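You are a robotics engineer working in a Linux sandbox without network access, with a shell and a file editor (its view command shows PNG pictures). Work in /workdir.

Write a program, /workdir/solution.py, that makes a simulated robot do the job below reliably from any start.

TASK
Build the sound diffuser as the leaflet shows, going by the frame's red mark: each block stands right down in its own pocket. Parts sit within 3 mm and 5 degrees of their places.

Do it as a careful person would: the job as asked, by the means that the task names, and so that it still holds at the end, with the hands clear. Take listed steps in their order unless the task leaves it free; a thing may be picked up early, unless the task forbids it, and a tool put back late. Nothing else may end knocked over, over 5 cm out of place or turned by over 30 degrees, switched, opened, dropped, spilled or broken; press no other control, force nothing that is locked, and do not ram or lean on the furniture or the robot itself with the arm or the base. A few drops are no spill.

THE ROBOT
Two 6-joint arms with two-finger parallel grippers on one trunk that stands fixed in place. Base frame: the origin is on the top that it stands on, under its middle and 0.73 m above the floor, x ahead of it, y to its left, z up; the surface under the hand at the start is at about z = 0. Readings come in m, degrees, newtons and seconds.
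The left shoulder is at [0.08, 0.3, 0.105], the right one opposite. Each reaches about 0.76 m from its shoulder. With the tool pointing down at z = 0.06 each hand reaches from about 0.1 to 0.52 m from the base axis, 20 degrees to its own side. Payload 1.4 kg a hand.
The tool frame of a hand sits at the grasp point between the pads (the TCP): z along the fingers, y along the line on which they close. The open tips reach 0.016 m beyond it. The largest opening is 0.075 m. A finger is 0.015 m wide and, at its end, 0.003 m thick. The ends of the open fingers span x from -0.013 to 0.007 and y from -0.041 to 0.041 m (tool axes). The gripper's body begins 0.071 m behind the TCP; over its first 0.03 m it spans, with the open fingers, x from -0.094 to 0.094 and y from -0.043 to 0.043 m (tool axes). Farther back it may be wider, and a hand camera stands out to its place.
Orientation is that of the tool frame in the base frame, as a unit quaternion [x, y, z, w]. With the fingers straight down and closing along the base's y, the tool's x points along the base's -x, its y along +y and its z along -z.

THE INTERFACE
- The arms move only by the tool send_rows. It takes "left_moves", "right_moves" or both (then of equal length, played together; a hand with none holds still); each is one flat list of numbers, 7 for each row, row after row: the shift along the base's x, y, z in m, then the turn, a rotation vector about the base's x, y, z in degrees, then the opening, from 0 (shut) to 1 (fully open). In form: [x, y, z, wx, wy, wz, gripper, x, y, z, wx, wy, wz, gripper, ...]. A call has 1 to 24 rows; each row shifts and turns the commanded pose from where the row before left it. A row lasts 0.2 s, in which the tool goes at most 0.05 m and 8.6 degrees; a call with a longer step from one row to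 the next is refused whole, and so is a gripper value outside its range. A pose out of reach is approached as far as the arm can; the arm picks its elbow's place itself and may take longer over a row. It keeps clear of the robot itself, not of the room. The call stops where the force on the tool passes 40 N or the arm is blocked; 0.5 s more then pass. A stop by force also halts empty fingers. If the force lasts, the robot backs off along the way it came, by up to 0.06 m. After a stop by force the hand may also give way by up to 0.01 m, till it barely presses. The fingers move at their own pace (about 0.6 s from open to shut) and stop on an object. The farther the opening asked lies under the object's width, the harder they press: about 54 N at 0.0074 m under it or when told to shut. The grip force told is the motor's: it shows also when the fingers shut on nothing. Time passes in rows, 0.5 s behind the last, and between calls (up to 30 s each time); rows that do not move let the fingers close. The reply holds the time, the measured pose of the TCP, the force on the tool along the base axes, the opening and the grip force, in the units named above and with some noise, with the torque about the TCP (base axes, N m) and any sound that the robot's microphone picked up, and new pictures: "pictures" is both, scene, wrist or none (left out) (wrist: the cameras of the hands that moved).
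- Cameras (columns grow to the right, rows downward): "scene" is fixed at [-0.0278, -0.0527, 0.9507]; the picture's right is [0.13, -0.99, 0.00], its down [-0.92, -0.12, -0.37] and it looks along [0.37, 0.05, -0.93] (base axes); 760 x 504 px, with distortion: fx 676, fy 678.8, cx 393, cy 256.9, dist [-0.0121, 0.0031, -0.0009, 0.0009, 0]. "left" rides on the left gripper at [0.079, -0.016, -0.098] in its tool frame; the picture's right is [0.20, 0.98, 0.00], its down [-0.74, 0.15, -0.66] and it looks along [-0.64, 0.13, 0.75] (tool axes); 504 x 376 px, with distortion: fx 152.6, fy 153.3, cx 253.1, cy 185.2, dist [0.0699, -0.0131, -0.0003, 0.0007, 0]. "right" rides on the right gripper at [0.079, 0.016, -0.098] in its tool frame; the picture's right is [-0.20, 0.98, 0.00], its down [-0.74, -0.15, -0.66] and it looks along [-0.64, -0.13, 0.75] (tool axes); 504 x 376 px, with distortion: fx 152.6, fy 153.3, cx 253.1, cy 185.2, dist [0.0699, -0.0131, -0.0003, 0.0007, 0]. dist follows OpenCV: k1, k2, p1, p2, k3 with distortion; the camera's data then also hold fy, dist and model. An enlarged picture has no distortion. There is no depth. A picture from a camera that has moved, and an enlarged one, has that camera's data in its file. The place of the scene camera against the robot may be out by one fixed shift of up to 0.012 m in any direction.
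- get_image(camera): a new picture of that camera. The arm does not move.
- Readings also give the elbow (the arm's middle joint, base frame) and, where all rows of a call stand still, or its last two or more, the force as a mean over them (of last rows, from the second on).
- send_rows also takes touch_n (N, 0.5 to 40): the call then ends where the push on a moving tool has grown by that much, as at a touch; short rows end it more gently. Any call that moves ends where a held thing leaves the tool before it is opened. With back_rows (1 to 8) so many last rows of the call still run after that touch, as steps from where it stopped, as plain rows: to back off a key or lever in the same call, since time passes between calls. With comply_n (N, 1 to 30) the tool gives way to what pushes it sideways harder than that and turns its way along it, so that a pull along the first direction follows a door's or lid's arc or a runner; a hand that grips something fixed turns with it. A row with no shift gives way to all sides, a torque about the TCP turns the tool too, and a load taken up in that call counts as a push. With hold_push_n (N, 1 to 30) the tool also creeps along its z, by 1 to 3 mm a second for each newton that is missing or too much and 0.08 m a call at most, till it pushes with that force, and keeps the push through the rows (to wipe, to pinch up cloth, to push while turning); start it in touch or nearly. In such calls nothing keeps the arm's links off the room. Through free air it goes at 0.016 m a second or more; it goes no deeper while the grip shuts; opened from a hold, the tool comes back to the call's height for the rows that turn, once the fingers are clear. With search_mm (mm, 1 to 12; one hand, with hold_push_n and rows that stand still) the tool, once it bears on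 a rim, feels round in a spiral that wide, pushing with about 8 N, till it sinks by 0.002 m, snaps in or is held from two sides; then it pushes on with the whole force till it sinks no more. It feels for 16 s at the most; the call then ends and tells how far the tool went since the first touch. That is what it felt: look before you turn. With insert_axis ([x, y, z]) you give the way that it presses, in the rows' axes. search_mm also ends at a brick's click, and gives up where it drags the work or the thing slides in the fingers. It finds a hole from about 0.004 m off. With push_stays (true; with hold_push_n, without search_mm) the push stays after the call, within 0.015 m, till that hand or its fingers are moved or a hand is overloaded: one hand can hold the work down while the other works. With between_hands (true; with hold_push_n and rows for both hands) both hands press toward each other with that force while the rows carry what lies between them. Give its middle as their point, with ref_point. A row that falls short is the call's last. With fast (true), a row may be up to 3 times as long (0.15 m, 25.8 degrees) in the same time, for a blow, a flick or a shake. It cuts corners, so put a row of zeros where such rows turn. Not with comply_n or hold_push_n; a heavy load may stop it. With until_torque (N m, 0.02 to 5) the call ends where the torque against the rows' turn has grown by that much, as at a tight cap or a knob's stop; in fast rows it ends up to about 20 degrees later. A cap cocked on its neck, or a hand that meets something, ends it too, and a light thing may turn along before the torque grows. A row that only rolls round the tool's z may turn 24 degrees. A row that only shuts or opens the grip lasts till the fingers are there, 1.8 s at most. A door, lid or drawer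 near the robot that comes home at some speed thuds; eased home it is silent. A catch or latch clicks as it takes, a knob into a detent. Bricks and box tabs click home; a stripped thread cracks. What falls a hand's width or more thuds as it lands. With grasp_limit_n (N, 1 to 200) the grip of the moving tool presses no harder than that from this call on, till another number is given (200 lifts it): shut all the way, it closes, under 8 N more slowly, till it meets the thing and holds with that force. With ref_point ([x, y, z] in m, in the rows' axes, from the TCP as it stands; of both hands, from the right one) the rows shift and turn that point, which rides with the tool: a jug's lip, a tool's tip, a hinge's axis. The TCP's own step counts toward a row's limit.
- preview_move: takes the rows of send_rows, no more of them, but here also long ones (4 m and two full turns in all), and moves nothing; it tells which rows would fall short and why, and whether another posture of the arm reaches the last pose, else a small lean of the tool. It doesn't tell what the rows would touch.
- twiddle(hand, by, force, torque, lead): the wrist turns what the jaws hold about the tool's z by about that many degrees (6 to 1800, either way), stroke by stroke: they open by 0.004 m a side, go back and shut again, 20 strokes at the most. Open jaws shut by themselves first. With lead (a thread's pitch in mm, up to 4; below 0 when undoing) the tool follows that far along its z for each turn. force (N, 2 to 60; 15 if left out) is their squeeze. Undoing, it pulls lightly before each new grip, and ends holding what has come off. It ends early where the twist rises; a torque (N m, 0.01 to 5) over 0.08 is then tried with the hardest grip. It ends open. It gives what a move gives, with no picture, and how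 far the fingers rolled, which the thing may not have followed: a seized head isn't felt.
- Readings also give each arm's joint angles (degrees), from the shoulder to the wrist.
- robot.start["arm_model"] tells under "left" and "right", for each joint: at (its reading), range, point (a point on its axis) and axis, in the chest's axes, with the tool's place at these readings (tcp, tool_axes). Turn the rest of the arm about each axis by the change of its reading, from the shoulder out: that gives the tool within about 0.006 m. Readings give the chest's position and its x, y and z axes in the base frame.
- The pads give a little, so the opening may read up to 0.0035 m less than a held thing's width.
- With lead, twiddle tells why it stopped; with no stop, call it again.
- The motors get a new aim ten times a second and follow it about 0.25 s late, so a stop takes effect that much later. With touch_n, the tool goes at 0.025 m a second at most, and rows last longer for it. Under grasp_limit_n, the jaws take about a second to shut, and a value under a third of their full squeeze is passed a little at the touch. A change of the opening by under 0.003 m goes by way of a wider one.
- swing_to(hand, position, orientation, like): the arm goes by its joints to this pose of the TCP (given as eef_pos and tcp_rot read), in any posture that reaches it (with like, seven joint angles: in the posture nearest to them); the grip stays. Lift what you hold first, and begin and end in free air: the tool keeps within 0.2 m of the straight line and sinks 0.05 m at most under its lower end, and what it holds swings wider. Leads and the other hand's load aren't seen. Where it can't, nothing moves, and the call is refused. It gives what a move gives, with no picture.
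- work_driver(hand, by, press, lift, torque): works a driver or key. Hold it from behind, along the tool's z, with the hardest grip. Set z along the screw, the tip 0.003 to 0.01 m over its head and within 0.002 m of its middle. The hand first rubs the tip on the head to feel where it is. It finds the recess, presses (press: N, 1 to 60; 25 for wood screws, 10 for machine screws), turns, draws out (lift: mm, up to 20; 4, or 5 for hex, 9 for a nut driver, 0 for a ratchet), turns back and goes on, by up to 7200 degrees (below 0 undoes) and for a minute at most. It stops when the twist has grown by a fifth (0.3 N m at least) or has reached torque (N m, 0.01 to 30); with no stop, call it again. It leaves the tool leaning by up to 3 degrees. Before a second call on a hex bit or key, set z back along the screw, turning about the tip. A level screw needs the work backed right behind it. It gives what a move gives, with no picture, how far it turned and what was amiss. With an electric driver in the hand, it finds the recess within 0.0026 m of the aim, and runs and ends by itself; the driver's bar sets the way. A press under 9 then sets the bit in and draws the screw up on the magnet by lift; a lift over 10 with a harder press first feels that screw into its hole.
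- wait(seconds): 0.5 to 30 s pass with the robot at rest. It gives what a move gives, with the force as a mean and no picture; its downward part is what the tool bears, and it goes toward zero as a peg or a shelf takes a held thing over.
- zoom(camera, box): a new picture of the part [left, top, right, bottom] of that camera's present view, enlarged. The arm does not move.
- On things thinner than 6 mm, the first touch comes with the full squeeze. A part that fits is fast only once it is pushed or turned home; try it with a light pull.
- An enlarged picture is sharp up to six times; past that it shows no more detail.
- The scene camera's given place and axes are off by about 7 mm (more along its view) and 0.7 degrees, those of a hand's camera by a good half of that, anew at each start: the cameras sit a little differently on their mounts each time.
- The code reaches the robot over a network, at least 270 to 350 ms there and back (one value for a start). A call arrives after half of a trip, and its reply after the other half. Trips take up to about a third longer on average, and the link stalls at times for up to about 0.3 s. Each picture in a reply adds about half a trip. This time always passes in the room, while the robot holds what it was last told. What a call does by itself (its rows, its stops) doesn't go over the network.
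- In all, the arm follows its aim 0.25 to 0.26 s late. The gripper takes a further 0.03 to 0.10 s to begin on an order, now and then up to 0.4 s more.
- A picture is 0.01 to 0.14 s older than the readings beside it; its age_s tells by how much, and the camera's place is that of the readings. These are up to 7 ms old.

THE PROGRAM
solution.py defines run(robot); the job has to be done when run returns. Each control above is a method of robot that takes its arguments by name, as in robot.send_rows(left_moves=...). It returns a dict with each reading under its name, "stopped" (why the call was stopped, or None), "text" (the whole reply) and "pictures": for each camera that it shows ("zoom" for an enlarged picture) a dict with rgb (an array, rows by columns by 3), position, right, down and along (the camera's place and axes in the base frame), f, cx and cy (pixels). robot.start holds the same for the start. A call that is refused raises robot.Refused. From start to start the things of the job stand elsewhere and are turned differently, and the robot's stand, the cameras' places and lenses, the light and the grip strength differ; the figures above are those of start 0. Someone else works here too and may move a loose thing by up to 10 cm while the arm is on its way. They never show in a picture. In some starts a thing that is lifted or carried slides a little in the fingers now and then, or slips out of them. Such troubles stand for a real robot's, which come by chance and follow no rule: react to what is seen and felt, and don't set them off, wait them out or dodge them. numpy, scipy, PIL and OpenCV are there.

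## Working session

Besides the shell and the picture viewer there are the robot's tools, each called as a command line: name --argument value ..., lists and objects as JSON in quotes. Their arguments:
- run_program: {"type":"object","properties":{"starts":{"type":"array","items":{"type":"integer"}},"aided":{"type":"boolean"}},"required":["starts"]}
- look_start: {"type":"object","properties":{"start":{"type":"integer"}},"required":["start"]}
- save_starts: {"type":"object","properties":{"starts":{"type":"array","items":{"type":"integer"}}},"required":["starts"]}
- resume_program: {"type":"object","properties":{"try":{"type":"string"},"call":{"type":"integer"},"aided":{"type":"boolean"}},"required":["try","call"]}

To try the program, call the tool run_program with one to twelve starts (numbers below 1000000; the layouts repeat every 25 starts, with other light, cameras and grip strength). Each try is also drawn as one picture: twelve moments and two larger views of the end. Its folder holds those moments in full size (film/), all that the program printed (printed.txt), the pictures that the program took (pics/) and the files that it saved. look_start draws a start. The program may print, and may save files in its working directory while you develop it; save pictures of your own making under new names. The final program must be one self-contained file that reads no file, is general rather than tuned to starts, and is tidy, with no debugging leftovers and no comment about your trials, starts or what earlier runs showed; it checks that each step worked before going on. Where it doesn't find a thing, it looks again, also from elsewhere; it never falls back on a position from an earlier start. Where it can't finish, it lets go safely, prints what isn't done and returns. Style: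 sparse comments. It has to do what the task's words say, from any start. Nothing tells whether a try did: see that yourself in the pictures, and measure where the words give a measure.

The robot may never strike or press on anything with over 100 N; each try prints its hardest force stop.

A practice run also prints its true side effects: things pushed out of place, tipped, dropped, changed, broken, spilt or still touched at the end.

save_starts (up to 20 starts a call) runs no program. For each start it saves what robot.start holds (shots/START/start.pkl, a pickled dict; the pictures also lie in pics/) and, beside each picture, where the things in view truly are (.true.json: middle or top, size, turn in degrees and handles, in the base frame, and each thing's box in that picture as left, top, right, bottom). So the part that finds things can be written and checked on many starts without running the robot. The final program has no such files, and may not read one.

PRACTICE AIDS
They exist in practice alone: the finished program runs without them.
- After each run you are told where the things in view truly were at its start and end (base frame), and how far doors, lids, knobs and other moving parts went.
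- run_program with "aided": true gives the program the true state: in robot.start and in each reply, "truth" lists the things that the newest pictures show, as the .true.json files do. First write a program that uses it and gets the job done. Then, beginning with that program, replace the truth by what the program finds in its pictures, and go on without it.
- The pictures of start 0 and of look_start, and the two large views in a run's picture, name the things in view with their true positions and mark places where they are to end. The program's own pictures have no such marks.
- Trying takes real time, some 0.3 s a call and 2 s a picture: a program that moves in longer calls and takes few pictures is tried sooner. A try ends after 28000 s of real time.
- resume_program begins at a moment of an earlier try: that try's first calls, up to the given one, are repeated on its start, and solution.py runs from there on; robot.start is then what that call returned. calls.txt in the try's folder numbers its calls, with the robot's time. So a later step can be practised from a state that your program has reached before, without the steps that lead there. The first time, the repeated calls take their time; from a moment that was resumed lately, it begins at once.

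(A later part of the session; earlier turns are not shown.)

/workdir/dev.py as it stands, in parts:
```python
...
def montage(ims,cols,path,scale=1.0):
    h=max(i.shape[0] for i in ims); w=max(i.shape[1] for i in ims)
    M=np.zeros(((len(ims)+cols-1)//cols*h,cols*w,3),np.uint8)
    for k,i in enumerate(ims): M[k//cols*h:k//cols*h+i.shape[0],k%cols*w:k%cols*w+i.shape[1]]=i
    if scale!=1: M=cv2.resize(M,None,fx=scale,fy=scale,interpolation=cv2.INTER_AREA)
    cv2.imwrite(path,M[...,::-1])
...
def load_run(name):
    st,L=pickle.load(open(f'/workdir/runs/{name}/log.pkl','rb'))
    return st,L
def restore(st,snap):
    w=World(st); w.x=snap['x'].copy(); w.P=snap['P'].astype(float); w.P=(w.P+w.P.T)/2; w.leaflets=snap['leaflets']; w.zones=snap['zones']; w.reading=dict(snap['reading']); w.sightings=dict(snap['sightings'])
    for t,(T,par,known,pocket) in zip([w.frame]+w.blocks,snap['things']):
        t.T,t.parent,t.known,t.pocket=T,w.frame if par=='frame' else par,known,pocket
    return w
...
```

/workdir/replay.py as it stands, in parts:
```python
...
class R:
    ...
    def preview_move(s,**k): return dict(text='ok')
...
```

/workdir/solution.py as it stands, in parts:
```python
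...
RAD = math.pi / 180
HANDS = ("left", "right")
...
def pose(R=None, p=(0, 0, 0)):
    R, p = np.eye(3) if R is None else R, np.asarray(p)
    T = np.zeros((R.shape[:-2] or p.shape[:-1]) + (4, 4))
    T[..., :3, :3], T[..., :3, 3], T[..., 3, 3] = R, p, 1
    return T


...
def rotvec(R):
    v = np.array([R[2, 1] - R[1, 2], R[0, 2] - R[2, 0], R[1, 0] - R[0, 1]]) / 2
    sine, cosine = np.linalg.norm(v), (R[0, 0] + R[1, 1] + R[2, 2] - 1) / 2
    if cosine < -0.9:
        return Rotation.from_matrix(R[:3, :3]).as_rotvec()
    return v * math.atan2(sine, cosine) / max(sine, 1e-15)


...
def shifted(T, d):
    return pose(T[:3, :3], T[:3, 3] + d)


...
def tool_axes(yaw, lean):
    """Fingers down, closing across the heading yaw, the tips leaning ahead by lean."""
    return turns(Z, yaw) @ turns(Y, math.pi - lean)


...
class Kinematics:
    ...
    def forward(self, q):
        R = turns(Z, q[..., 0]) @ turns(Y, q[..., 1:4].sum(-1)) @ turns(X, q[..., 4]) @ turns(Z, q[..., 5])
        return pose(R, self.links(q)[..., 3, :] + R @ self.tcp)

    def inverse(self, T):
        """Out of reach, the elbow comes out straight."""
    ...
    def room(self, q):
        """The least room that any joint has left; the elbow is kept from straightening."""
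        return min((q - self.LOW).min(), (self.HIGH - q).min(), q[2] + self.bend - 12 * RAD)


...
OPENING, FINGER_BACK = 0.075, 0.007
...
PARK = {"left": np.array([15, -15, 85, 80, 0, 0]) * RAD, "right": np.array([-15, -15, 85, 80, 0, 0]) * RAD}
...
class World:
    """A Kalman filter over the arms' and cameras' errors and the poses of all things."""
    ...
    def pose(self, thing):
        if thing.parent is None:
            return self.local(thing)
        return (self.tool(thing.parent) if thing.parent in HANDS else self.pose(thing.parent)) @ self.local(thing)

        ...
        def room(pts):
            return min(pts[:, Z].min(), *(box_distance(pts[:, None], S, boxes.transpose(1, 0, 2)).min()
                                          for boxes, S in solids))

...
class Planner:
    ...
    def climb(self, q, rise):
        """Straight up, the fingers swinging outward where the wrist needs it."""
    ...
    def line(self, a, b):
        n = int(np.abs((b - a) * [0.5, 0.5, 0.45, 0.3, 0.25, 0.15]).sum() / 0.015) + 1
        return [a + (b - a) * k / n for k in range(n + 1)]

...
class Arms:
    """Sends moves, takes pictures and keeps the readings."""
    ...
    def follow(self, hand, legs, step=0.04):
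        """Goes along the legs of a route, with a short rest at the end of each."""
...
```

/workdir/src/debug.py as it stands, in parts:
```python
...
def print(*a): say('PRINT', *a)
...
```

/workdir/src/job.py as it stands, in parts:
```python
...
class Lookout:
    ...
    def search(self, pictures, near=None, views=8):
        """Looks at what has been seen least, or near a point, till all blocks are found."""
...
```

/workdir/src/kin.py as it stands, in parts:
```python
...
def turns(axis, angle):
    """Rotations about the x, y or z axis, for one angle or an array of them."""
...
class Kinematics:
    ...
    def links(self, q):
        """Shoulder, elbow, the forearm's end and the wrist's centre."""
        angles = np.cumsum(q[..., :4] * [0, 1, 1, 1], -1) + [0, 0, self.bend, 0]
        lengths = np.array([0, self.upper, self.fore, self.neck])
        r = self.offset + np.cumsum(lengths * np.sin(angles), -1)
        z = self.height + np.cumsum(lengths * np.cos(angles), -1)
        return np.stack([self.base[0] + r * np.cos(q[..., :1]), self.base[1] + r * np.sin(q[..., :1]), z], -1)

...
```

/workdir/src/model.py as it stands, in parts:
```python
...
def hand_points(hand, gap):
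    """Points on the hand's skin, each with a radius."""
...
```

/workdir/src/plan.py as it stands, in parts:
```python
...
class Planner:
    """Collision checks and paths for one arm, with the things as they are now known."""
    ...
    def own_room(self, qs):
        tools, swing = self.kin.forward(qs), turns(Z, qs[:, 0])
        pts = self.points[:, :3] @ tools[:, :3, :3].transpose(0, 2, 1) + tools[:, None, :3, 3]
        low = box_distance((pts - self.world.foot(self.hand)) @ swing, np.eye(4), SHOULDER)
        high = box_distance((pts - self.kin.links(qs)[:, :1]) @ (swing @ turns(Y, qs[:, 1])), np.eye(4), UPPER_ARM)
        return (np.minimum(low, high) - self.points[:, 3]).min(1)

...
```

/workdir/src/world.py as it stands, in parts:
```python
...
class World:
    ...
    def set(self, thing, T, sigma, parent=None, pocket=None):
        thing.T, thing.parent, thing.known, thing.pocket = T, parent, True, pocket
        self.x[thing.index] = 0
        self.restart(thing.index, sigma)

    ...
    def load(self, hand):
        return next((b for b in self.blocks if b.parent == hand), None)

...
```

```bash
cd /workdir && cat > t40.py <<'E'
exec(open('dev.py').read())
import re
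for name,ns in (('012_start10',(137,213,747)),('012_start18',(150,)),('012_start6',(9,))):
    st,L=load_run(name); calls={l[1]:l for l in L if l[0]=='call'}
    snap=[l for l in L if l[0]=='look'][-1]; w=restore(st,snap[3])
    for l in L:
        if l[0]=='send' and l[1] in ns:
            c=calls[l[1]]; h=l[2]
            t=c[4]['text']; i=t.find(l[5])
            print(name,l[1],t[max(0,i-200):i+300].replace('\n',' | '))
            print('   own room', Planner(w,h,0.055).own_room(np.array([l[3],l[4]]))*1000)
E
python3 t40.py; grep -n -B3 -A3 "too near" runs/012_start0/log.txt | head -60 | cut -c1-200
```

```text
012_start10 137 5, 0.2] | left_ft_torque: [0.0, 0.06, 0.0] | left_finger_gap: 0.0552 | left_gripper_force: 0.1 | left_joint angles: [38.7, -34.4, 0.0, 141.9, 74.9, 99.0, 101.0] | left_elbow: [-0.0409, 0.381, 0.3229] | left hand out of reach, approached as far as the arm can: row 1 (row 1: the arm would meet the robot's body; short by 0.008 m and 0.0 degrees) | right_eef_pos: [0.2937, -0.36, 0.2736] | right_tcp_rot: [0.125, 0.957, -0.039, 0.26] | right_ft_force: [0.1, 0.8, -0.5] | right_ft_torque: [-0.01, 0.01, 0.02] | right_finger_g
   own room [19.019 22.801]
012_start10 213 0.1] | left_ft_torque: [-0.02, -0.01, -0.01] | left_finger_gap: 0.0552 | left_gripper_force: 0.0 | left_joint angles: [23.7, -36.7, 0.0, 141.6, 75.2, 89.6, 85.8] | left_elbow: [-0.066, 0.355, 0.3168] | left hand out of reach, approached as far as the arm can: row 2 (row 2: the arm would meet the robot's body; short by 0.008 m and 0.0 degrees) | right_eef_pos: [0.2965, -0.362, 0.2752] | right_tcp_rot: [0.127, 0.957, -0.033, 0.258] | right_ft_force: [0.5, 0.3, -0.3] | right_ft_torque: [0.0, -0.02, -0.03] | right_finger
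   own room [21.924 24.112]
012_start10 747 -1.2] | left_ft_torque: [0.02, -0.01, -0.01] | left_finger_gap: 0.0412 | left_gripper_force: 50.5 | left_joint angles: [37.9, 30.8, 0.0, 41.1, 88.0, 65.1, -46.4] | left_elbow: [0.183, 0.2051, 0.3319] | left hand out of reach, approached as far as the arm can: row 19 (row 19: joint 4 at its end (1 is at the shoulder); short by 0.009 m and 7.0 degrees) | right_eef_pos: [0.296, -0.3633, 0.2734] | right_tcp_rot: [0.124, 0.957, -0.033, 0.259] | right_ft_force: [0.8, 0.1, -0.5] | right_ft_torque: [0.0, 0.0, 0.04] | right_f
   own room [164.75  140.019]
012_start18 150 t_ft_torque: [-0.01, -0.02, -0.06] | right_finger_gap: 0.0412 | right_gripper_force: 58.4 | right_joint angles: [-1.4, -22.4, 0.0, 133.1, 60.3, 89.5, -6.6] | right_elbow: [-0.0199, -0.2981, 0.349] | right hand out of reach, approached as far as the arm can: row 2 (row 2: the arm would meet the robot's body; short by 0.006 m and 0.0 degrees) | right joints allow a turn about the tool's z of: [140.0, -120.0] | chest position: [-0.0001, 0.0001, 0.1049] | chest axes: [[1.0, 0.0, 0.0], [0.0, 1.0, 0.0], [0.0, 0.0, 1.
   own room [17.058 20.025]
012_start6 9  0.4, 2.1] | left_ft_torque: [0.0, 0.01, 0.04] | left_finger_gap: 0.075 | left_gripper_force: 0.2 | left_joint angles: [53.2, -18.5, 0.0, 31.0, 76.3, 87.2, -49.8] | left_elbow: [0.0221, 0.351, 0.355] | left hand out of reach, approached as far as the arm can: row 18 (row 18: the arm can't take that pose from this posture; short by 0.018 m and 6.0 degrees) | right_eef_pos: [0.2952, -0.3625, 0.2708] | right_tcp_rot: [0.124, 0.959, -0.034, 0.254] | right_ft_force: [-0.1, 0.7, -0.4] | right_ft_torque: [0.0, -0.01, 0.03
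   own room [116.524 168.969]
201-      see frame True 0.68/0.94 0.68/0.93 [-0.9, -0.7, 1.6] [-0.3, -0.0, -0.1]
202-SEATED b2 True [0.7, 0.4, -0.3] [-0.0, 0.1]
203-PICK left b6 [164.0, 288.0, 28.0] lean 10 q [-4.0, -42.0, 147.0, 71.0, -10.0, -67.0] cost 0.1 cpu 29
204:!! Trouble in travel too near the robot
205:PRINT medium block: too near the robot
206-  #120 t256 l 3   tcp [250.0, 107.0, 102.0] miss [-0.2, -0.1, 0.7] F [1.0, -0.1, 0.2] gap 0.0551 
207-  #121 t258 l 8   tcp [251.0, 107.0, 162.0] miss [0.8, 0.2, -0.3] F [-0.4, 1.2, -1.1] gap 0.0551 
208-PICK left b7 [465.0, -29.0, 27.0] lean 20 q [-42.0, 53.0, 44.0, 67.0, -13.0, -36.0] cost 0.2 cpu 29
--
313-SEATED b4 True [0.5, -0.6, -0.4] [0.1, -0.1]
314-PICK left b6 [164.0, 288.0, 28.0] lean 0 q [10.0, -36.0, 146.0, 70.0, -1.0, -53.0] cost 0.2 cpu 37
315-  #182 t351 r 17   tcp [297.0, -369.0, 284.0] miss [-0.9, 0.8, 3.8] F [1.1, -0.4, 2.4] gap 0.0493 
316:!! Trouble in travel too near the robot
317:PRINT medium block: too near the robot
318-  #184 t352 l 3   tcp [300.0, 360.0, 271.0] miss [-1.0, -0.5, 0.1] F [-0.4, 0.5, 0.2] gap 0.0551 
319-  #185 t355 l 8   tcp [301.0, 360.0, 329.0] miss [1.0, 0.6, -1.5] F [0.5, 0.1, 0.0] gap 0.0551 
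320-PICK left b6 [164.0, 288.0, 28.0] lean 20 q [-22.0, -43.0, 147.0, 74.0, -21.0, -84.0] cost 0.2 cpu 37
321:!! Trouble in travel too near the robot
322:PRINT medium block: too near the robot
323-  #187 t356 l 3   tcp [301.0, 360.0, 329.0] miss [0.0, 0.0, 0.0] F [-0.2, -0.7, 0.1] gap 0.0551 
324-  #188 t358 l 8   tcp [300.0, 359.0, 390.0] miss [-0.5, -1.0, 0.8] F [-0.2, 1.0, 2.7] gap 0.0551 
325-PICK left b6 [164.0, 288.0, 28.0] lean 0 q [-31.0, -42.0, 148.0, 74.0, -1.0, 86.0] cost 0.2 cpu 37
326:!! Trouble in travel too near the robot
327:PRINT medium block: too near the robot
328-  #190 t360 l 3   tcp [300.0, 360.0, 389.0] miss [0.0, 0.4, -0.5] F [0.0, 0.1, 0.1] gap 0.0551 
329-  #191 t362 l 8   tcp [300.0, 360.0, 451.0] miss [-0.4, 0.6, 1.4] F [-0.8, -0.8, -3.3] gap 0.0551 
330-PICK left b6 [164.0, 288.0, 28.0] lean -10 q [21.0, -28.0, 145.0, 70.0, 6.0, -42.0] cost 0.6 cpu 37
331:!! Trouble in travel too near the robot
332:PRINT medium block: too near the robot
333-  #193 t364 l 3   tcp [300.0, 360.0, 451.0] miss [0.0, -0.2, 0.2] F [0.9, -0.4, -0.6] gap 0.0551 
334-  #194 t366 l 8   tcp [300.0, 359.0, 510.0] miss [0.6, -1.3, -1.0] F [0.4, 0.1, 0.7] gap 0.0551 
335-PICK left b6 [164.0, 288.0, 28.0] lean -20 q [28.0, -17.0, 143.0, 70.0, 11.0, -34.0] cost 1.4 cpu 37
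336:!! Trouble in travel too near the robot
337:PRINT medium block: too near the robot
338-  #196 t368 l 3   tcp [300.0, 359.0, 510.0] miss [0.0, 0.1, -0.1] F [0.7, 0.3, -0.2] gap 0.0551 
339-  #197 t370 l 8   tcp [301.0, 360.0, 569.0] miss [0.7, 0.7, -1.1] F [0.2, 0.6, -1.0] gap 0.0551 
340-PICK left b6 [164.0, 288.0, 28.0] lean -10 q [-48.0, -38.0, 149.0, 73.0, -10.0, 69.0] cost 2.4 cpu 37
341:!! Trouble in travel too near the robot
342:PRINT medium block: too near the robot
343-  #199 t372 l 3   tcp [301.0, 360.0, 569.0] miss [0.0, 0.0, 0.0] F [-0.1, 0.9, -1.2] gap 0.0551 
344-  #200 t374 l 8   tcp [300.0, 360.0, 629.0] miss [-0.9, 0.3, 0.7] F [0.9, 1.3, -0.1] gap 0.0551 
345-PICK left b6 [164.0, 288.0, 28.0] lean 0 q [10.0, -36.0, 146.0, 70.0, -1.0, -53.0] cost 3.2 cpu 38
346:!! Trouble in travel too near the robot
347:PRINT medium block: too near the robot
348-  #202 t376 l 3   tcp [300.0, 359.0, 629.0] miss [0.1, -0.5, 0.0] F [-0.1, 0.2, -0.3] gap 0.0551 
349-  #203 t378 l 8   tcp [301.0, 359.0, 688.0] miss [0.4, -0.3, -1.0] F [-0.1, 0.3, -0.7] gap 0.0551 
350-PICK left b6 [164.0, 288.0, 28.0] lean 10 q [-4.0, -42.0, 147.0, 71.0, -10.0, -67.0] cost 3.1 cpu 38
351:!! Trouble in travel too near the robot
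352:PRINT medium block: too near the robot
353-  #205 t380 l 3   tcp [301.0, 359.0, 688.0] miss [0.0, 0.1, 0.0] F [-0.2, -0.1, -0.2] gap 0.0551 
354-  #206 t382 l 8   tcp [301.0, 358.0, 748.0] miss [-0.1, -0.6, -0.7] F [-0.2, 0.0, 0.4] gap 0.0551 
355-PICK left b6 [164.0, 288.0, 28.0] lean 20 q [-22.0, -43.0, 147.0, 74.0, -21.0, -84.0] cost 3.2 cpu 38
356:!! Trouble in travel too near the robot
357:PRINT medium block: too near the robot
358-  #208 t384 l 3   tcp [301.0, 358.0, 748.0] miss [0.0, 0.0, 0.0] F [0.5, -0.6, -0.8] gap 0.0551 
359-  #209 t386 l 8   tcp [303.0, 358.0, 809.0] miss [1.9, -0.0, 1.2] F [-0.7, 0.0, -0.4] gap 0.0551 
360-PICK left b6 [164.0, 288.0, 28.0] lean -30 q [-17.0, 4.0, 132.0, 74.0, -4.0, 9.0] cost 3.1 cpu 38
--
363-  #210 t387 l 3   tcp [303.0, 359.0, 809.0] miss [0.8, 0.9, -0.1] F [0.5, 0.7, -1.0] gap 0.0551 
364-  #210 t387 l 1   tcp [303.0, 359.0, 809.0] miss [0.0, 0.0, 0.0] F [0.5, 0.7, -1.0] gap 0.0551 
```

```bash
cd /workdir && cat src/p6.py; cat src/p5.py | head -40; ls runs/008_start2; ls t*.py | tr '\n' ' '; grep -l "008_start2" t*.py; cat build.sh
```

```text
import pickle,time
def run(robot):
    OUT=[]; t=time.time()
    def rec(tag,r): OUT.append((tag,{k:v for k,v in r.items() if k!='pictures'}))
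    g=.4
    def mv(d,n=1,rest=0,**k):
        rec(('mv',d,n,rest,k),robot.send_rows(left_moves=[*(np.array(d)/1000/n).tolist(),0,0,0,g]*n+[0,0,0,0,0,0,g]*rest,**k))
    def wait(n,s=.5):
        for _ in range(n): rec(('wait',s),robot.wait(seconds=s))
    wait(6); mv([0,0,20],2); wait(8)
    for ax in (0,1):
        for s in (1,1,1,1,-1,-1,-1,-1):
            d=[0,0,0]; d[ax]=.6*s; mv(d); wait(2)
    for k in range(4):
        mv([0,0,-4]); wait(2)
    mv([0,0,16],2,4); wait(2)
    for k in range(4):
        mv([0,0,-4],4); wait(2)
    mv([0,0,16],2,4); wait(2)
    mv([0,0,-16],16); wait(3)
    print(time.time()-t,list(robot.start))
    pickle.dump(OUT,open('log.pkl','wb'))

import pickle
def run(robot):
    w=World(robot.start); a=Arms(robot,w); OUT=[]
    for h in HANDS:
        pl=Planner(w,h,OPENING); up=pl.climb(a.q(h),.08)
        a.follow(h,[up,pl.line(up[-1],PARK[h])])
    h='left'; kin=w.kin[h]; rng=np.random.default_rng(1); n=0
    while n<420:
        if n<300:
            r=rng.uniform(.075,.15); az=rng.uniform(-1.2,.6); p=[.06+r*math.cos(az),.3+r*math.sin(az),rng.uniform(.025,.12)]
        else:
            r=rng.uniform(.06,.13); az=rng.uniform(0,1.6); p=[r*math.cos(az),r*math.sin(az),rng.uniform(.025,.12)]
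        T=pose(tool_axes(rng.uniform(-3,3),rng.uniform(-40,40)*RAD),p); q=kin.inverse(T)
        if q is None or kin.room(q)<3*RAD: continue
        n+=1
        mid=kin.inverse(shifted(T,[.07,0,.03])); mid=q if mid is None or kin.room(mid)<0 else mid
        P=[kin.forward(PARK[h]+(mid-PARK[h])*t) for t in (.33,.66,1)]+[T]; rows=[]; last=a.aim[h]
        for S in P: rows+=[*(S[:3,3]-last[:3,3]),*(rotvec(S[:3,:3]@last[:3,:3].T)/RAD),.73]; last=S
        try: t=robot.preview_move(left_moves=[float(v) for v in rows])['text']
        except robot.Refused as e: t='REFUSED '+str(e)
        OUT.append((q,t))
    pickle.dump(OUT,open('log.pkl','wb'))
calls.txt
film
film.png
log.pkl
pics
printed.txt
solution.py
t1.py t10.py t11.py t12.py t13.py t14.py t15.py t16.py t17.py t18.py t19.py t2.py t20.py t21.py t22.py t23.py t24.py t3.py t30.py t31.py t32.py t33.py t34.py t4.py t40.py t5.py t6.py t7.py t8.py t9.py tools.py t18.py
t19.py
#!/bin/bash
cd /workdir
cat src/{kin,model,see,world,find,plan,move,job}.py > solution.py
[ "$1" = final ] || cat src/debug.py >> solution.py
python3 -c "import ast;ast.parse(open('/workdir/solution.py').read())" && wc -l solution.py
```

```bash
cd /workdir && cat t19.py; python3 - <<'E'
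import pickle,collections,re
O=pickle.load(open('runs/008_start2/log.pkl','rb'))
print(len(O)); 
for q,t in O[:6]: print(q.round(2),t)
E
```

```text
exec(open('dev.py').read())
from scipy.optimize import minimize, differential_evolution
L=pickle.load(open('runs/008_start2/log.pkl','rb'))
st=pickle.load(open('shots/2/start.pkl','rb')); w=World(st); h='left'; kin=w.kin[h]
P=hand_points(h,.055)
Q=np.array([q for q,t in L]); bad=np.array(['fall short' in t for q,t in L])
T=kin.forward(Q); pts=P[:,:3]@T[:,:3,:3].transpose(0,2,1)+T[:,None,:3,3]
lk=kin.links(Q); Rz=turns(Z,Q[:,0])
loc=(pts-np.r_[kin.base,0])@Rz   # in yaw frame
up=(pts-lk[:,None,0])@(Rz@turns(Y,Q[:,1]))  # upper arm frame, z along
def bd(p,lo,hi):
    d=np.abs(p-(lo+hi)/2)-(hi-lo)/2
    return np.sqrt((np.maximum(d,0)**2).sum(-1))+np.minimum(d.max(-1),0)
def own(x,s=slice(0,300)):
    a=bd(loc[s],np.array([-.03,-x[0],0]),np.array([x[1],x[0],x[2]]))
    b=bd(up[s],np.array([-x[3],-x[4],0]),np.array([x[3],x[4],.26]))
    return (np.minimum(a,b)-P[:,3]).min(1)-x[5]
def loss(x): 
    c=own(x); return np.logaddexp(0,np.where(bad[:300],c,-c)/.002).mean()
r=differential_evolution(loss,[(0,.06),(0,.08),(.05,.15),(0,.05),(0,.05),(0,.04)],maxiter=25,popsize=10,seed=0)
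print(r.x,r.fun); c=own(r.x); print('wrong',[(round(v,3),b) for v,b in zip(c,bad[:300]) if (v>0)==b])
B=arm_balls(kin,Q)
allp=np.concatenate([np.dstack([pts,np.tile(P[:,3],(len(Q),1))]),B[:,3:]],1)[300:]
o=own(r.x,slice(300,None))
def mast(x):
    rr=np.linalg.norm(allp[...,:2]-[x[4],0],axis=2)
    def cyl(R,top):
        a,b=rr-R,allp[...,2]-top
        return np.hypot(np.maximum(a,0),np.maximum(b,0))+np.minimum(np.maximum(a,b),0)
    return np.minimum((np.minimum(cyl(x[0],x[1]),cyl(x[2],1))-allp[...,3]).min(1)-x[3],o)
def loss2(x): 
    c=mast(x); return np.logaddexp(0,np.where(bad[300:],c,-c)/.002).mean()
r=differential_evolution(loss2,[(0,.07),(0,.2),(0,.06),(0,.03),(-.05,.02)],maxiter=25,popsize=10,seed=0)
print(r.x,r.fun); c=mast(r.x); print('wrong',[(round(v,3),b) for v,b in zip(c,bad[300:]) if (v>0)==b])
420
[ 1.34 -0.69  2.69  1.2   0.26 -1.34] left hand would fall short: row 3, 4 (row 3: the arm would meet the robot's body; short by 0.005 m and 3.0 degrees; no clear posture reaches the last pose from here)
[ 0.29  0.22  2.17  1.42  0.   -0.  ] every row is in reach
[ 0.46 -0.53  2.56  1.19  0.26 -1.26] left hand would fall short: row 4 (row 4: the arm would meet the robot's body; short by 0.01 m and 0.0 degrees; no clear posture reaches the last pose from here; it does with the tool turned by [-12.0, 8.0, -3.0] degrees about the base axes)
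[-1.34 -0.18  2.34  1.28 -0.14  0.42] left hand would fall short: row 4 (row 4: the arm would meet the robot's body; short by 0.025 m and 0.0 degrees; no clear posture reaches the last pose from here; it does with the tool turned by [6.0, 28.0, 10.0] degrees about the base axes)
[-0.71  0.17  2.12  1.41  0.26 -0.39] every row is in reach
[ 0.94 -0.22  2.51  1.14  0.33 -0.82] every row is in reach
```

```bash
cd /workdir && cat > src/p7.py <<'E'

import pickle,re
def run(robot):
    w=World(robot.start); a=Arms(robot,w); OUT=[]
    for h in HANDS:
        pl=Planner(w,h,OPENING); up=pl.climb(a.q(h),.08)
        a.follow(h,[up,pl.line(up[-1],PARK[h])])
    h='left'; kin=w.kin[h]; rng=np.random.default_rng(int(robot.start['left_eef_pos'][0]*1e4)); t0=0
    for n in range(900):
        mast=n%3==2; rows=[]; last=w.reading[h]; qs=[]; ql=None; k=0
        while len(qs)<7 and k<3000:
            k+=1
            if not mast:
                r=rng.uniform(.07,.19); az=rng.uniform(-1.2,.6); p=np.array([.06+r*math.cos(az),.3+r*math.sin(az),rng.uniform(.025,.2)]); out=np.array([math.cos(az),math.sin(az),.3])
            else:
                r=rng.uniform(.06,.17); az=rng.uniform(0,1.6); p=np.array([r*math.cos(az),r*math.sin(az),rng.uniform(.025,.2)]); out=np.array([1,.1,0])
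            T=pose(tool_axes(rng.uniform(-3.2,3.2),rng.uniform(-40,40)*RAD),p); q=kin.inverse(T)
            S=shifted(T,out*.08); qm=kin.inverse(S)
            if kin.room(q)<3*RAD or kin.room(qm)<3*RAD: continue
            if ql is not None and np.abs(qm-ql)[3:].max()>60*RAD: continue
            P=([kin.forward(PARK[h]+(qm-PARK[h])*t) for t in (.25,.5,.75)] if ql is None else [])+[S,T,S]
            for U in P: rows+=[*(U[:3,3]-last[:3,3]),*(rotvec(U[:3,:3]@last[:3,:3].T)/RAD),.73]; last=U
            qs.append(q); ql=qm
        try: t=robot.preview_move(left_moves=[float(v) for v in rows])['text']
        except robot.Refused as e: t='REFUSED '+str(e)
        OUT.append((mast,qs,t))
    pickle.dump((robot.start,OUT),open('log.pkl','wb'))
E
cp solution.py solution_012.py; cat src/{kin,model,see,world,find,plan,move}.py src/p7.py > solution.py
```

```text
(no output)
```

run_program --starts '[2]' --aided true

```text
start 2: the program ran to its end; ended at 381 s after 902 calls; force stops 0; side effects: none; picture: runs/013_start2/film.png
truly, at the start (base frame, m): diffuser frame middle [0.299, 0.031, 0.016], turned -86.0 degrees; short block middle [0.163, -0.139, 0.015], turned -96.0 degrees; short block middle [0.133, 0.14, 0.015], turned -82.0 degrees; short block middle [0.436, 0.28, 0.015], turned 71.0 degrees; short block middle [0.375, 0.183, 0.015], turned -92.0 degrees; medium block middle [0.364, -0.169, 0.028], turned -104.0 degrees; medium block middle [0.279, -0.144, 0.028], turned -94.0 degrees; medium block middle [0.146, 0.283, 0.028], turned -169.0 degrees; medium block middle [0.237, -0.25, 0.028], turned -48.0 degrees; long block middle [0.456, -0.108, 0.04], turned -86.0 degrees; long block middle [0.292, 0.187, 0.04],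 turned -96.0 degrees; long block middle [0.257, 0.316, 0.04], turned -74.0 degrees; long block middle [0.404, -0.275, 0.04], turned 159.0 degrees; extra long block middle [0.462, -0.201, 0.053], turned -100.0 degrees; extra long block middle [0.147, -0.216, 0.053], turned -77.0 degrees; extra long block middle [0.46, 0.198, 0.053], turned -97.0 degrees
truly, at the end (base frame, m): diffuser frame middle [0.299, 0.031, 0.016], turned -86.0 degrees; short block middle [0.163, -0.139, 0.015], turned -96.0 degrees; short block middle [0.133, 0.14, 0.015], turned -82.0 degrees; short block middle [0.436, 0.28, 0.015], turned 71.0 degrees; short block middle [0.375, 0.183, 0.015], turned -92.0 degrees; medium block middle [0.364, -0.169, 0.028], turned -104.0 degrees; medium block middle [0.279, -0.144, 0.028], turned -94.0 degrees; medium block middle [0.146, 0.283, 0.028], turned -169.0 degrees; medium block middle [0.237, -0.25, 0.028], turned -48.0 degrees; long block middle [0.456, -0.108, 0.04], turned -86.0 degrees; long block middle [0.292, 0.187, 0.04], turned -96.0 degrees; long block middle [0.257, 0.316, 0.04], turned -74.0 degrees; long block middle [0.404, -0.275, 0.04], turned 159.0 degrees; extra long block middle [0.462, -0.201, 0.053], turned -100.0 degrees; extra long block middle [0.147, -0.216, 0.053], turned -77.0 degrees; extra long block middle [0.46, 0.198, 0.053], turned -97.0 degrees
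```

```bash
cd /workdir && cat > t41.py <<'E'
exec(open('dev.py').read())
import re
st,O=pickle.load(open('runs/013_start2/log.pkl','rb'))
Q=[];B=[];M=[]
ref=0
for mast,qs,t in O:
    if t.startswith('REFUSED'): ref+=1; continue
    m=re.search(r'fall short: rows? ([\d, ]+)',t); bad=set(map(int,re.findall(r'\d+',m.group(1)))) if m else set()
    for i,q in enumerate(qs):
        s=4+3*i
        if s in bad or s+2 in bad: continue
        Q.append(q);B.append(s+1 in bad);M.append(mast)
Q,B,M=map(np.array,(Q,B,M))
print(ref,len(Q),B[~M].mean(),B[M].mean(),[t for _,_,t in O if 'REF' in t][:1],[t for _,_,t in O][:3])
w=World(st); pl=Planner(w,'left',.055)
c=pl.own_room(Q)
for lo in np.arange(-.03,.05,.005):
    s=(c>=lo)&(c<lo+.005)&~M; print(round(lo,3),s.sum(),B[s].mean().round(2))
pickle.dump((st,Q,B,M),open('self.pkl','wb'))
E
python3 t41.py
```

```text
0 5327 0.27207505518763797 0.20904286553141516 [] ["left hand would fall short: row 23 (row 23: the arm would meet the robot's body; short by 0.033 m and 0.0 degrees; another posture of the arm reaches the last pose)", "left hand would fall short: row 5, 14, 15, 20 (row 5: the arm would meet the robot's body; short by 0.014 m and 0.0 degrees; another posture of the arm reaches the last pose)", "left hand would fall short: row 8, 11 (row 8: the arm would meet the robot's body; short by 0.009 m and 0.0 degrees; another posture of the arm reaches the last pose)"]
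-0.03 5 1.0
-0.025 17 1.0
-0.02 39 1.0
-0.015 66 0.98
-0.01 124 0.92
-0.005 143 0.86
0.0 192 0.71
0.005 196 0.6
0.01 191 0.57
0.015 202 0.46
0.02 199 0.34
0.025 191 0.29
0.03 204 0.13
0.035 187 0.04
0.04 210 0.03
0.045 179 0.02
```

```bash
cd /workdir && cat > t42.py <<'E'
exec(open('dev.py').read())
from scipy.optimize import minimize
st,Q,B,M=pickle.load(open('self.pkl','rb')); w=World(st); h='left'; kin=w.kin[h]
Q,B=Q[~M],B[~M]
P=hand_points(h,.055); print(len(P))
T=kin.forward(Q); lk=kin.links(Q); Rz=turns(Z,Q[:,0])
# voxel analysis: for good samples, which places of each frame are never occupied by the hand's points
pts=P[:,:3]@T[:,:3,:3].transpose(0,2,1)+T[:,None,:3,3]
frames={'fixed':pts-np.r_[kin.base,0],'yaw':(pts-np.r_[kin.base,0])@Rz,'upper':(pts-lk[:,None,0])@(Rz@turns(Y,Q[:,1]))}
ims=[]
for name,p in frames.items():
    for ax,sl,lim in (((0,2),1,.03),((0,1),2,(0.02,.06)),((0,1),2,(.06,.11)),((0,1),2,(.11,.2))):
        im=np.full((400,400,3),255,np.uint8)
        for sel,col in ((B,(255,150,150)),(~B,(0,0,160))):
            a=p[sel].reshape(-1,3); a=a[np.abs(a[:,1])<lim] if sl==1 else a[(a[:,2]>lim[0])&(a[:,2]<lim[1])]
            u=((a[:,ax[0]]+.1)*1300).astype(int); v=(((.28 if sl==1 else .15)-a[:,ax[1]])*1300).astype(int); ok=(u>=0)&(u<400)&(v>=0)&(v<400)
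            im[v[ok],u[ok]]=col
        for k in range(-10,30,5):
            cv2.line(im,(int((k/100+.1)*1300),0),(int((k/100+.1)*1300),399),(0,180,0),1); y=int(((.28 if sl==1 else .15)-k/100)*1300); cv2.line(im,(0,y),(399,y),(0,180,0),1+(k==0))
        cv2.putText(im,f'{name} {lim}',(3,15),0,.5,(0,0,0)); ims.append(im)
montage(ims,4,'m.png')
print(kin.offset,kin.height,kin.upper,kin.fore,kin.neck,kin.tcp,kin.bend/RAD)
E
python3 t42.py
```

```text
161
0.020000249998437525 0.1048 0.26401784030629444 0.25222571240854885 0.07401076685382935 [ 0.044 -0.     0.166] -13.762136309281864
```

View /workdir/m.png

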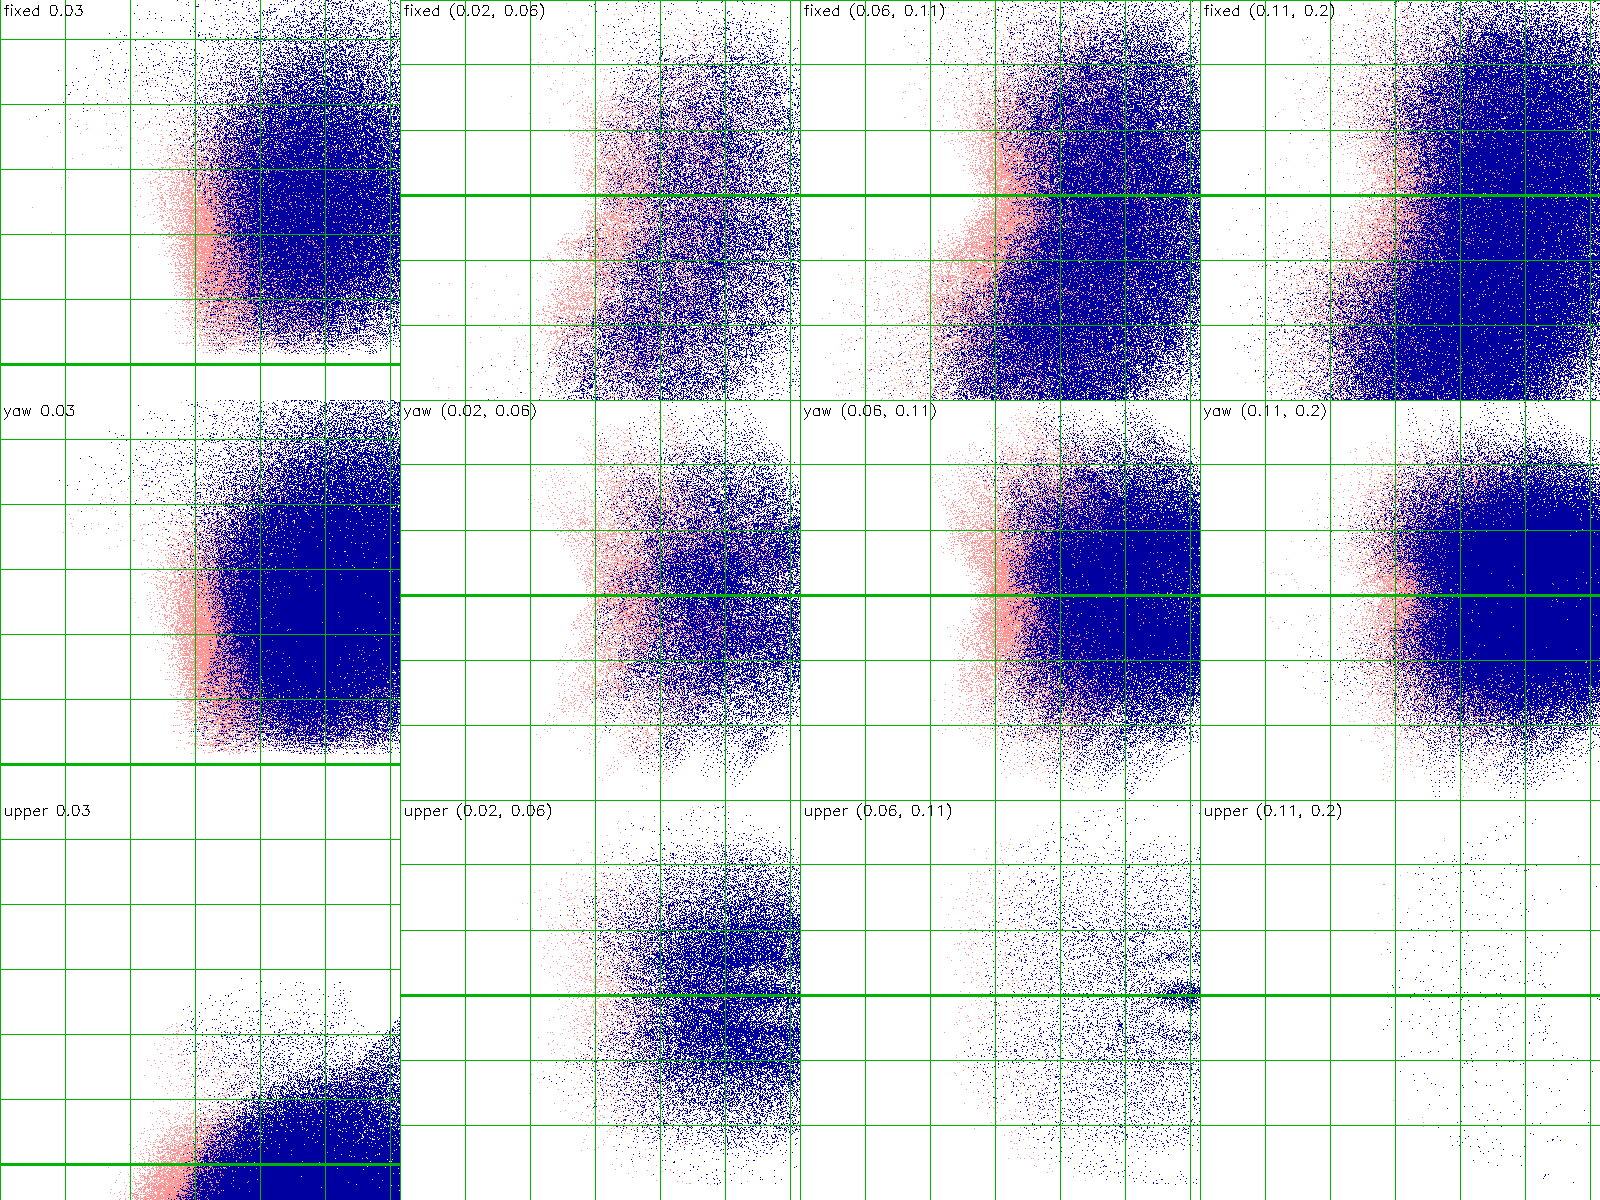

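```bash
cd /workdir && cat > t43.py <<'E'
exec(open('dev.py').read())
from scipy.optimize import minimize
st,Q,B,M=pickle.load(open('self.pkl','rb')); w=World(st); h='left'; kin=w.kin[h]
Q,B=Q[~M],B[~M]
pl=Planner(w,h,.055); keep=pl.own_room(Q)<.06; print(B[~keep].sum()); Q,B=Q[keep],B[keep]
T=kin.forward(Q); lk=kin.links(Q); Rz=turns(Z,Q[:,0])
# inverse view: where in the tool frame does the shoulder lie, for good and bad
sh=np.einsum('nij,ni->nj',T[:,:3,:3],lk[:,0]-T[:,:3,3])
ims=[]
for z0 in np.arange(-.16,.08,.02):
    im=np.full((400,400,3),255,np.uint8); s=(sh[:,2]>=z0)&(sh[:,2]<z0+.02)
    for k in range(-20,21,5):
        cv2.line(im,(200+k*10,0),(200+k*10,399),(200,200,200),1+(k==0)); cv2.line(im,(0,200+k*10),(399,200+k*10),(200,200,200),1+(k==0))
    for p,b in zip(sh[s],B[s]): cv2.circle(im,(int(200+p[0]*1000),int(200+p[1]*1000)),2,(255,0,0) if b else (0,0,200),-1)
    cv2.putText(im,f'{z0:.2f}',(3,15),0,.5,(0,0,0)); ims.append(im)
montage(ims,4,'m.png')
E
python3 t43.py
```

```text
0
```

View /workdir/m.png

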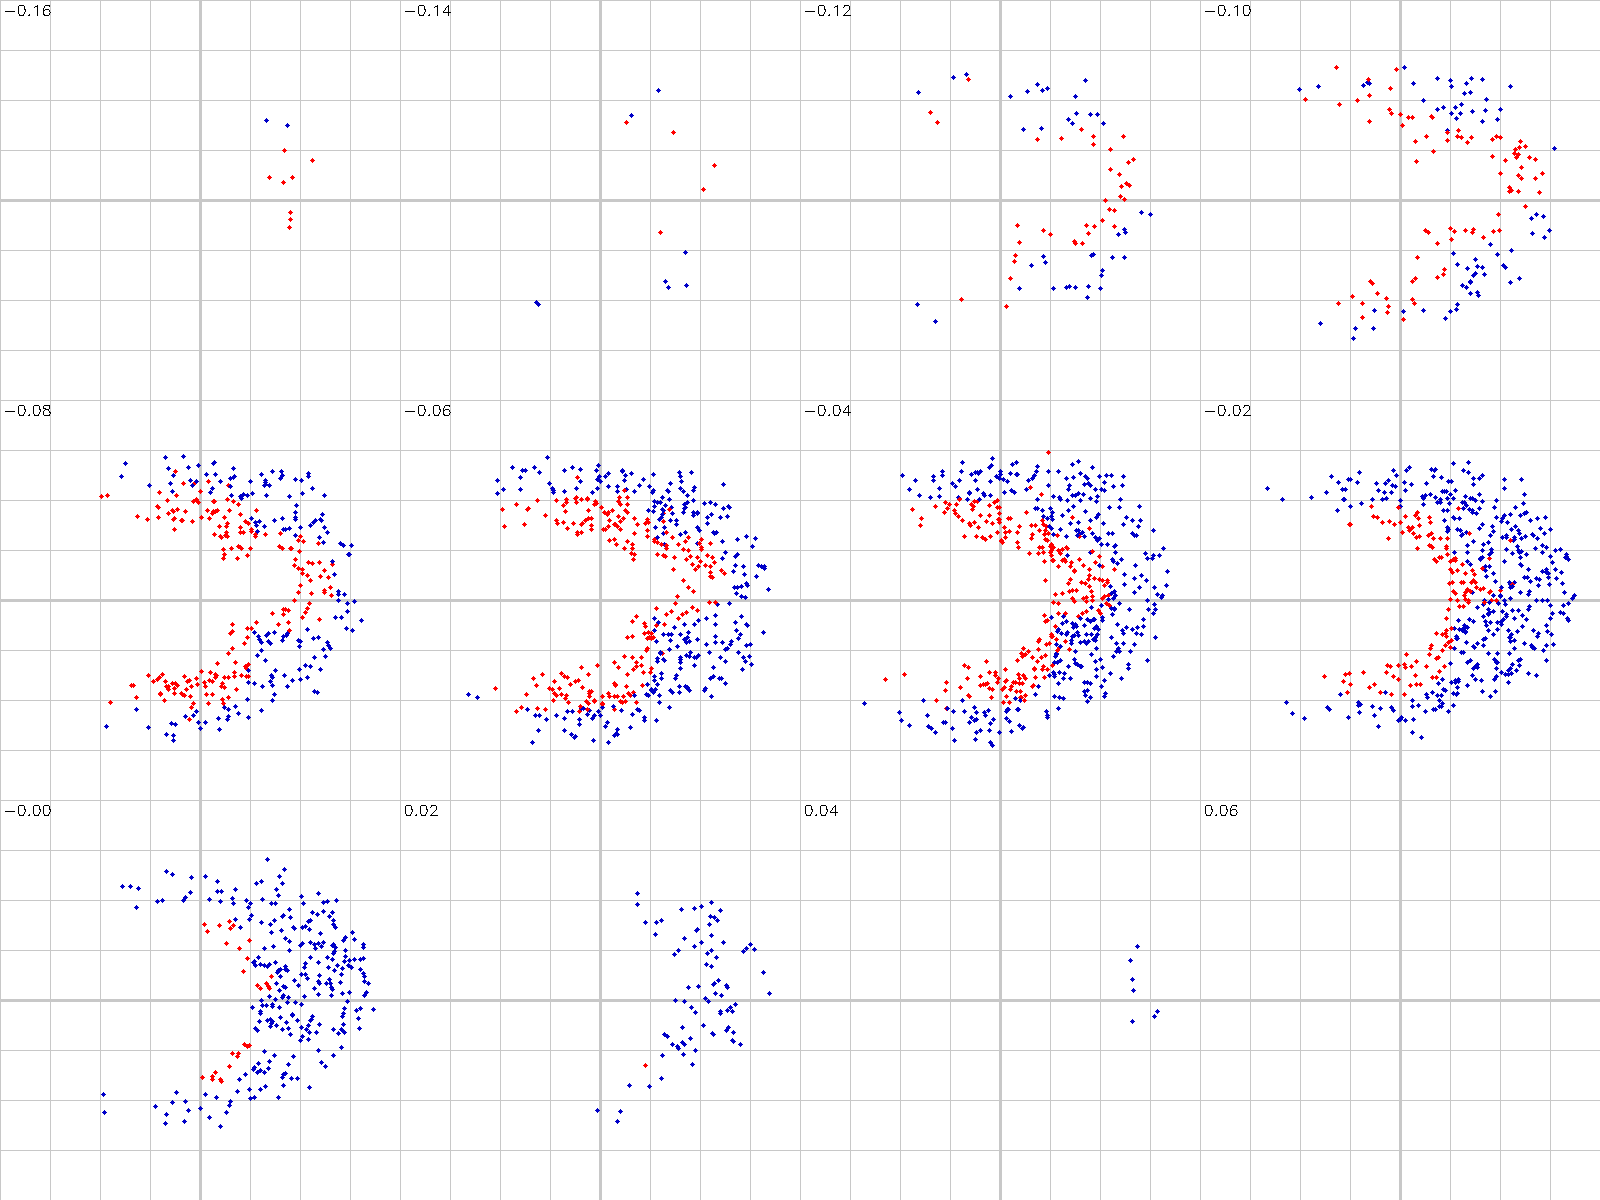

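```bash
cd /workdir && cat > t44.py <<'E'
exec(open('dev.py').read())
from scipy.optimize import minimize
st,Q,B,M=pickle.load(open('self.pkl','rb')); w=World(st); h='left'; kin=w.kin[h]
Q,B=Q[~M],B[~M]
pl=Planner(w,h,.055); c=pl.own_room(Q); keep=(c<.05)&(c>-.02); Q,B=Q[keep],B[keep]
P=hand_points(h,.055); T=kin.forward(Q); lk=kin.links(Q); Rz=turns(Z,Q[:,0])
pts=P[:,:3]@T[:,:3,:3].transpose(0,2,1)+T[:,None,:3,3]
loc=((pts-np.r_[kin.base,0])@Rz).astype('f4'); up=((pts-lk[:,None,0])@(Rz@turns(Y,Q[:,1]))).astype('f4')
grp=np.where(P[:,2]>-.03,0,np.where(P[:,2]>-.075,1,2)); grp[-5:-3]=3; grp[-3]=4; grp[-2:]=5
def bd(p,lo,hi):
    d=np.abs(p-np.float32((lo+hi)/2))-np.float32(np.abs(hi-lo)/2)
    return np.sqrt((np.maximum(d,0)**2).sum(-1))
def parts(x):
    a=bd(loc,np.array([-.02,-x[0],0]),np.array([x[1],x[0],x[2]]))-x[3]
    b=bd(up,np.array([-x[4],-x[5],x[6]]),np.array([x[4],x[5],.26]))-x[7]
    return a,b
def own(x):
    a,b=parts(x)
    return (np.minimum(a,b)-np.float32(P[:,3]+np.r_[0,x[8:13]][grp])).min(1)
def loss(x): 
    c=own(x/100); return float(np.logaddexp(0,np.where(B,c,-c).astype(float)/.0015).mean())
for x0 in ([1,0,7,4.5,.2,.5,0,4.5,0,0,0,0,0],[2,1,9,3,1,2,-1,3,0,0,0,0,0]):
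    r=minimize(loss,np.array(x0,float),method='L-BFGS-B',options=dict(eps=.02,maxiter=60))
    x=r.x/100; c=own(x); a,b=parts(x); print(x*1000,r.fun,'wrong',((c>0)==B).sum(),len(B),np.sort(c[B])[-12:]*1000,np.sort(c[~B])[:12]*1000,(a.min(1)<b.min(1))[B].mean())
E
time python3 t44.py
```

```text
[ 10.24    0.665  70.     45.722  -5.448   8.663  -7.808  39.631   5.324  -0.755   0.462 -13.865   4.327] 0.27943338053539013 wrong 195 2323 [13.871 13.885 14.362 15.217 16.413 17.378 19.208 19.742 20.237 20.847 21.571 23.518] [-11.637  -9.741  -8.277  -8.195  -8.004  -7.56   -7.304  -7.221  -7.022  -6.88   -6.607  -6.585] 0.007276507276507277
[ 19.988  13.734  90.     33.733  10.683  11.557 -11.994  31.831   6.824  -3.98    4.245 -11.697   5.876] 0.27992302098882305 wrong 192 2323 [13.558 13.674 13.832 14.625 16.484 17.153 19.557 19.882 19.907 20.799 21.099 22.922] [-10.342  -9.431  -9.208  -8.184  -8.18   -8.108  -7.856  -7.761  -7.546  -7.165  -6.952  -6.558] 0.02286902286902287
real	0m56.010s
user	1m2.375s
sys	0m0.142s
```

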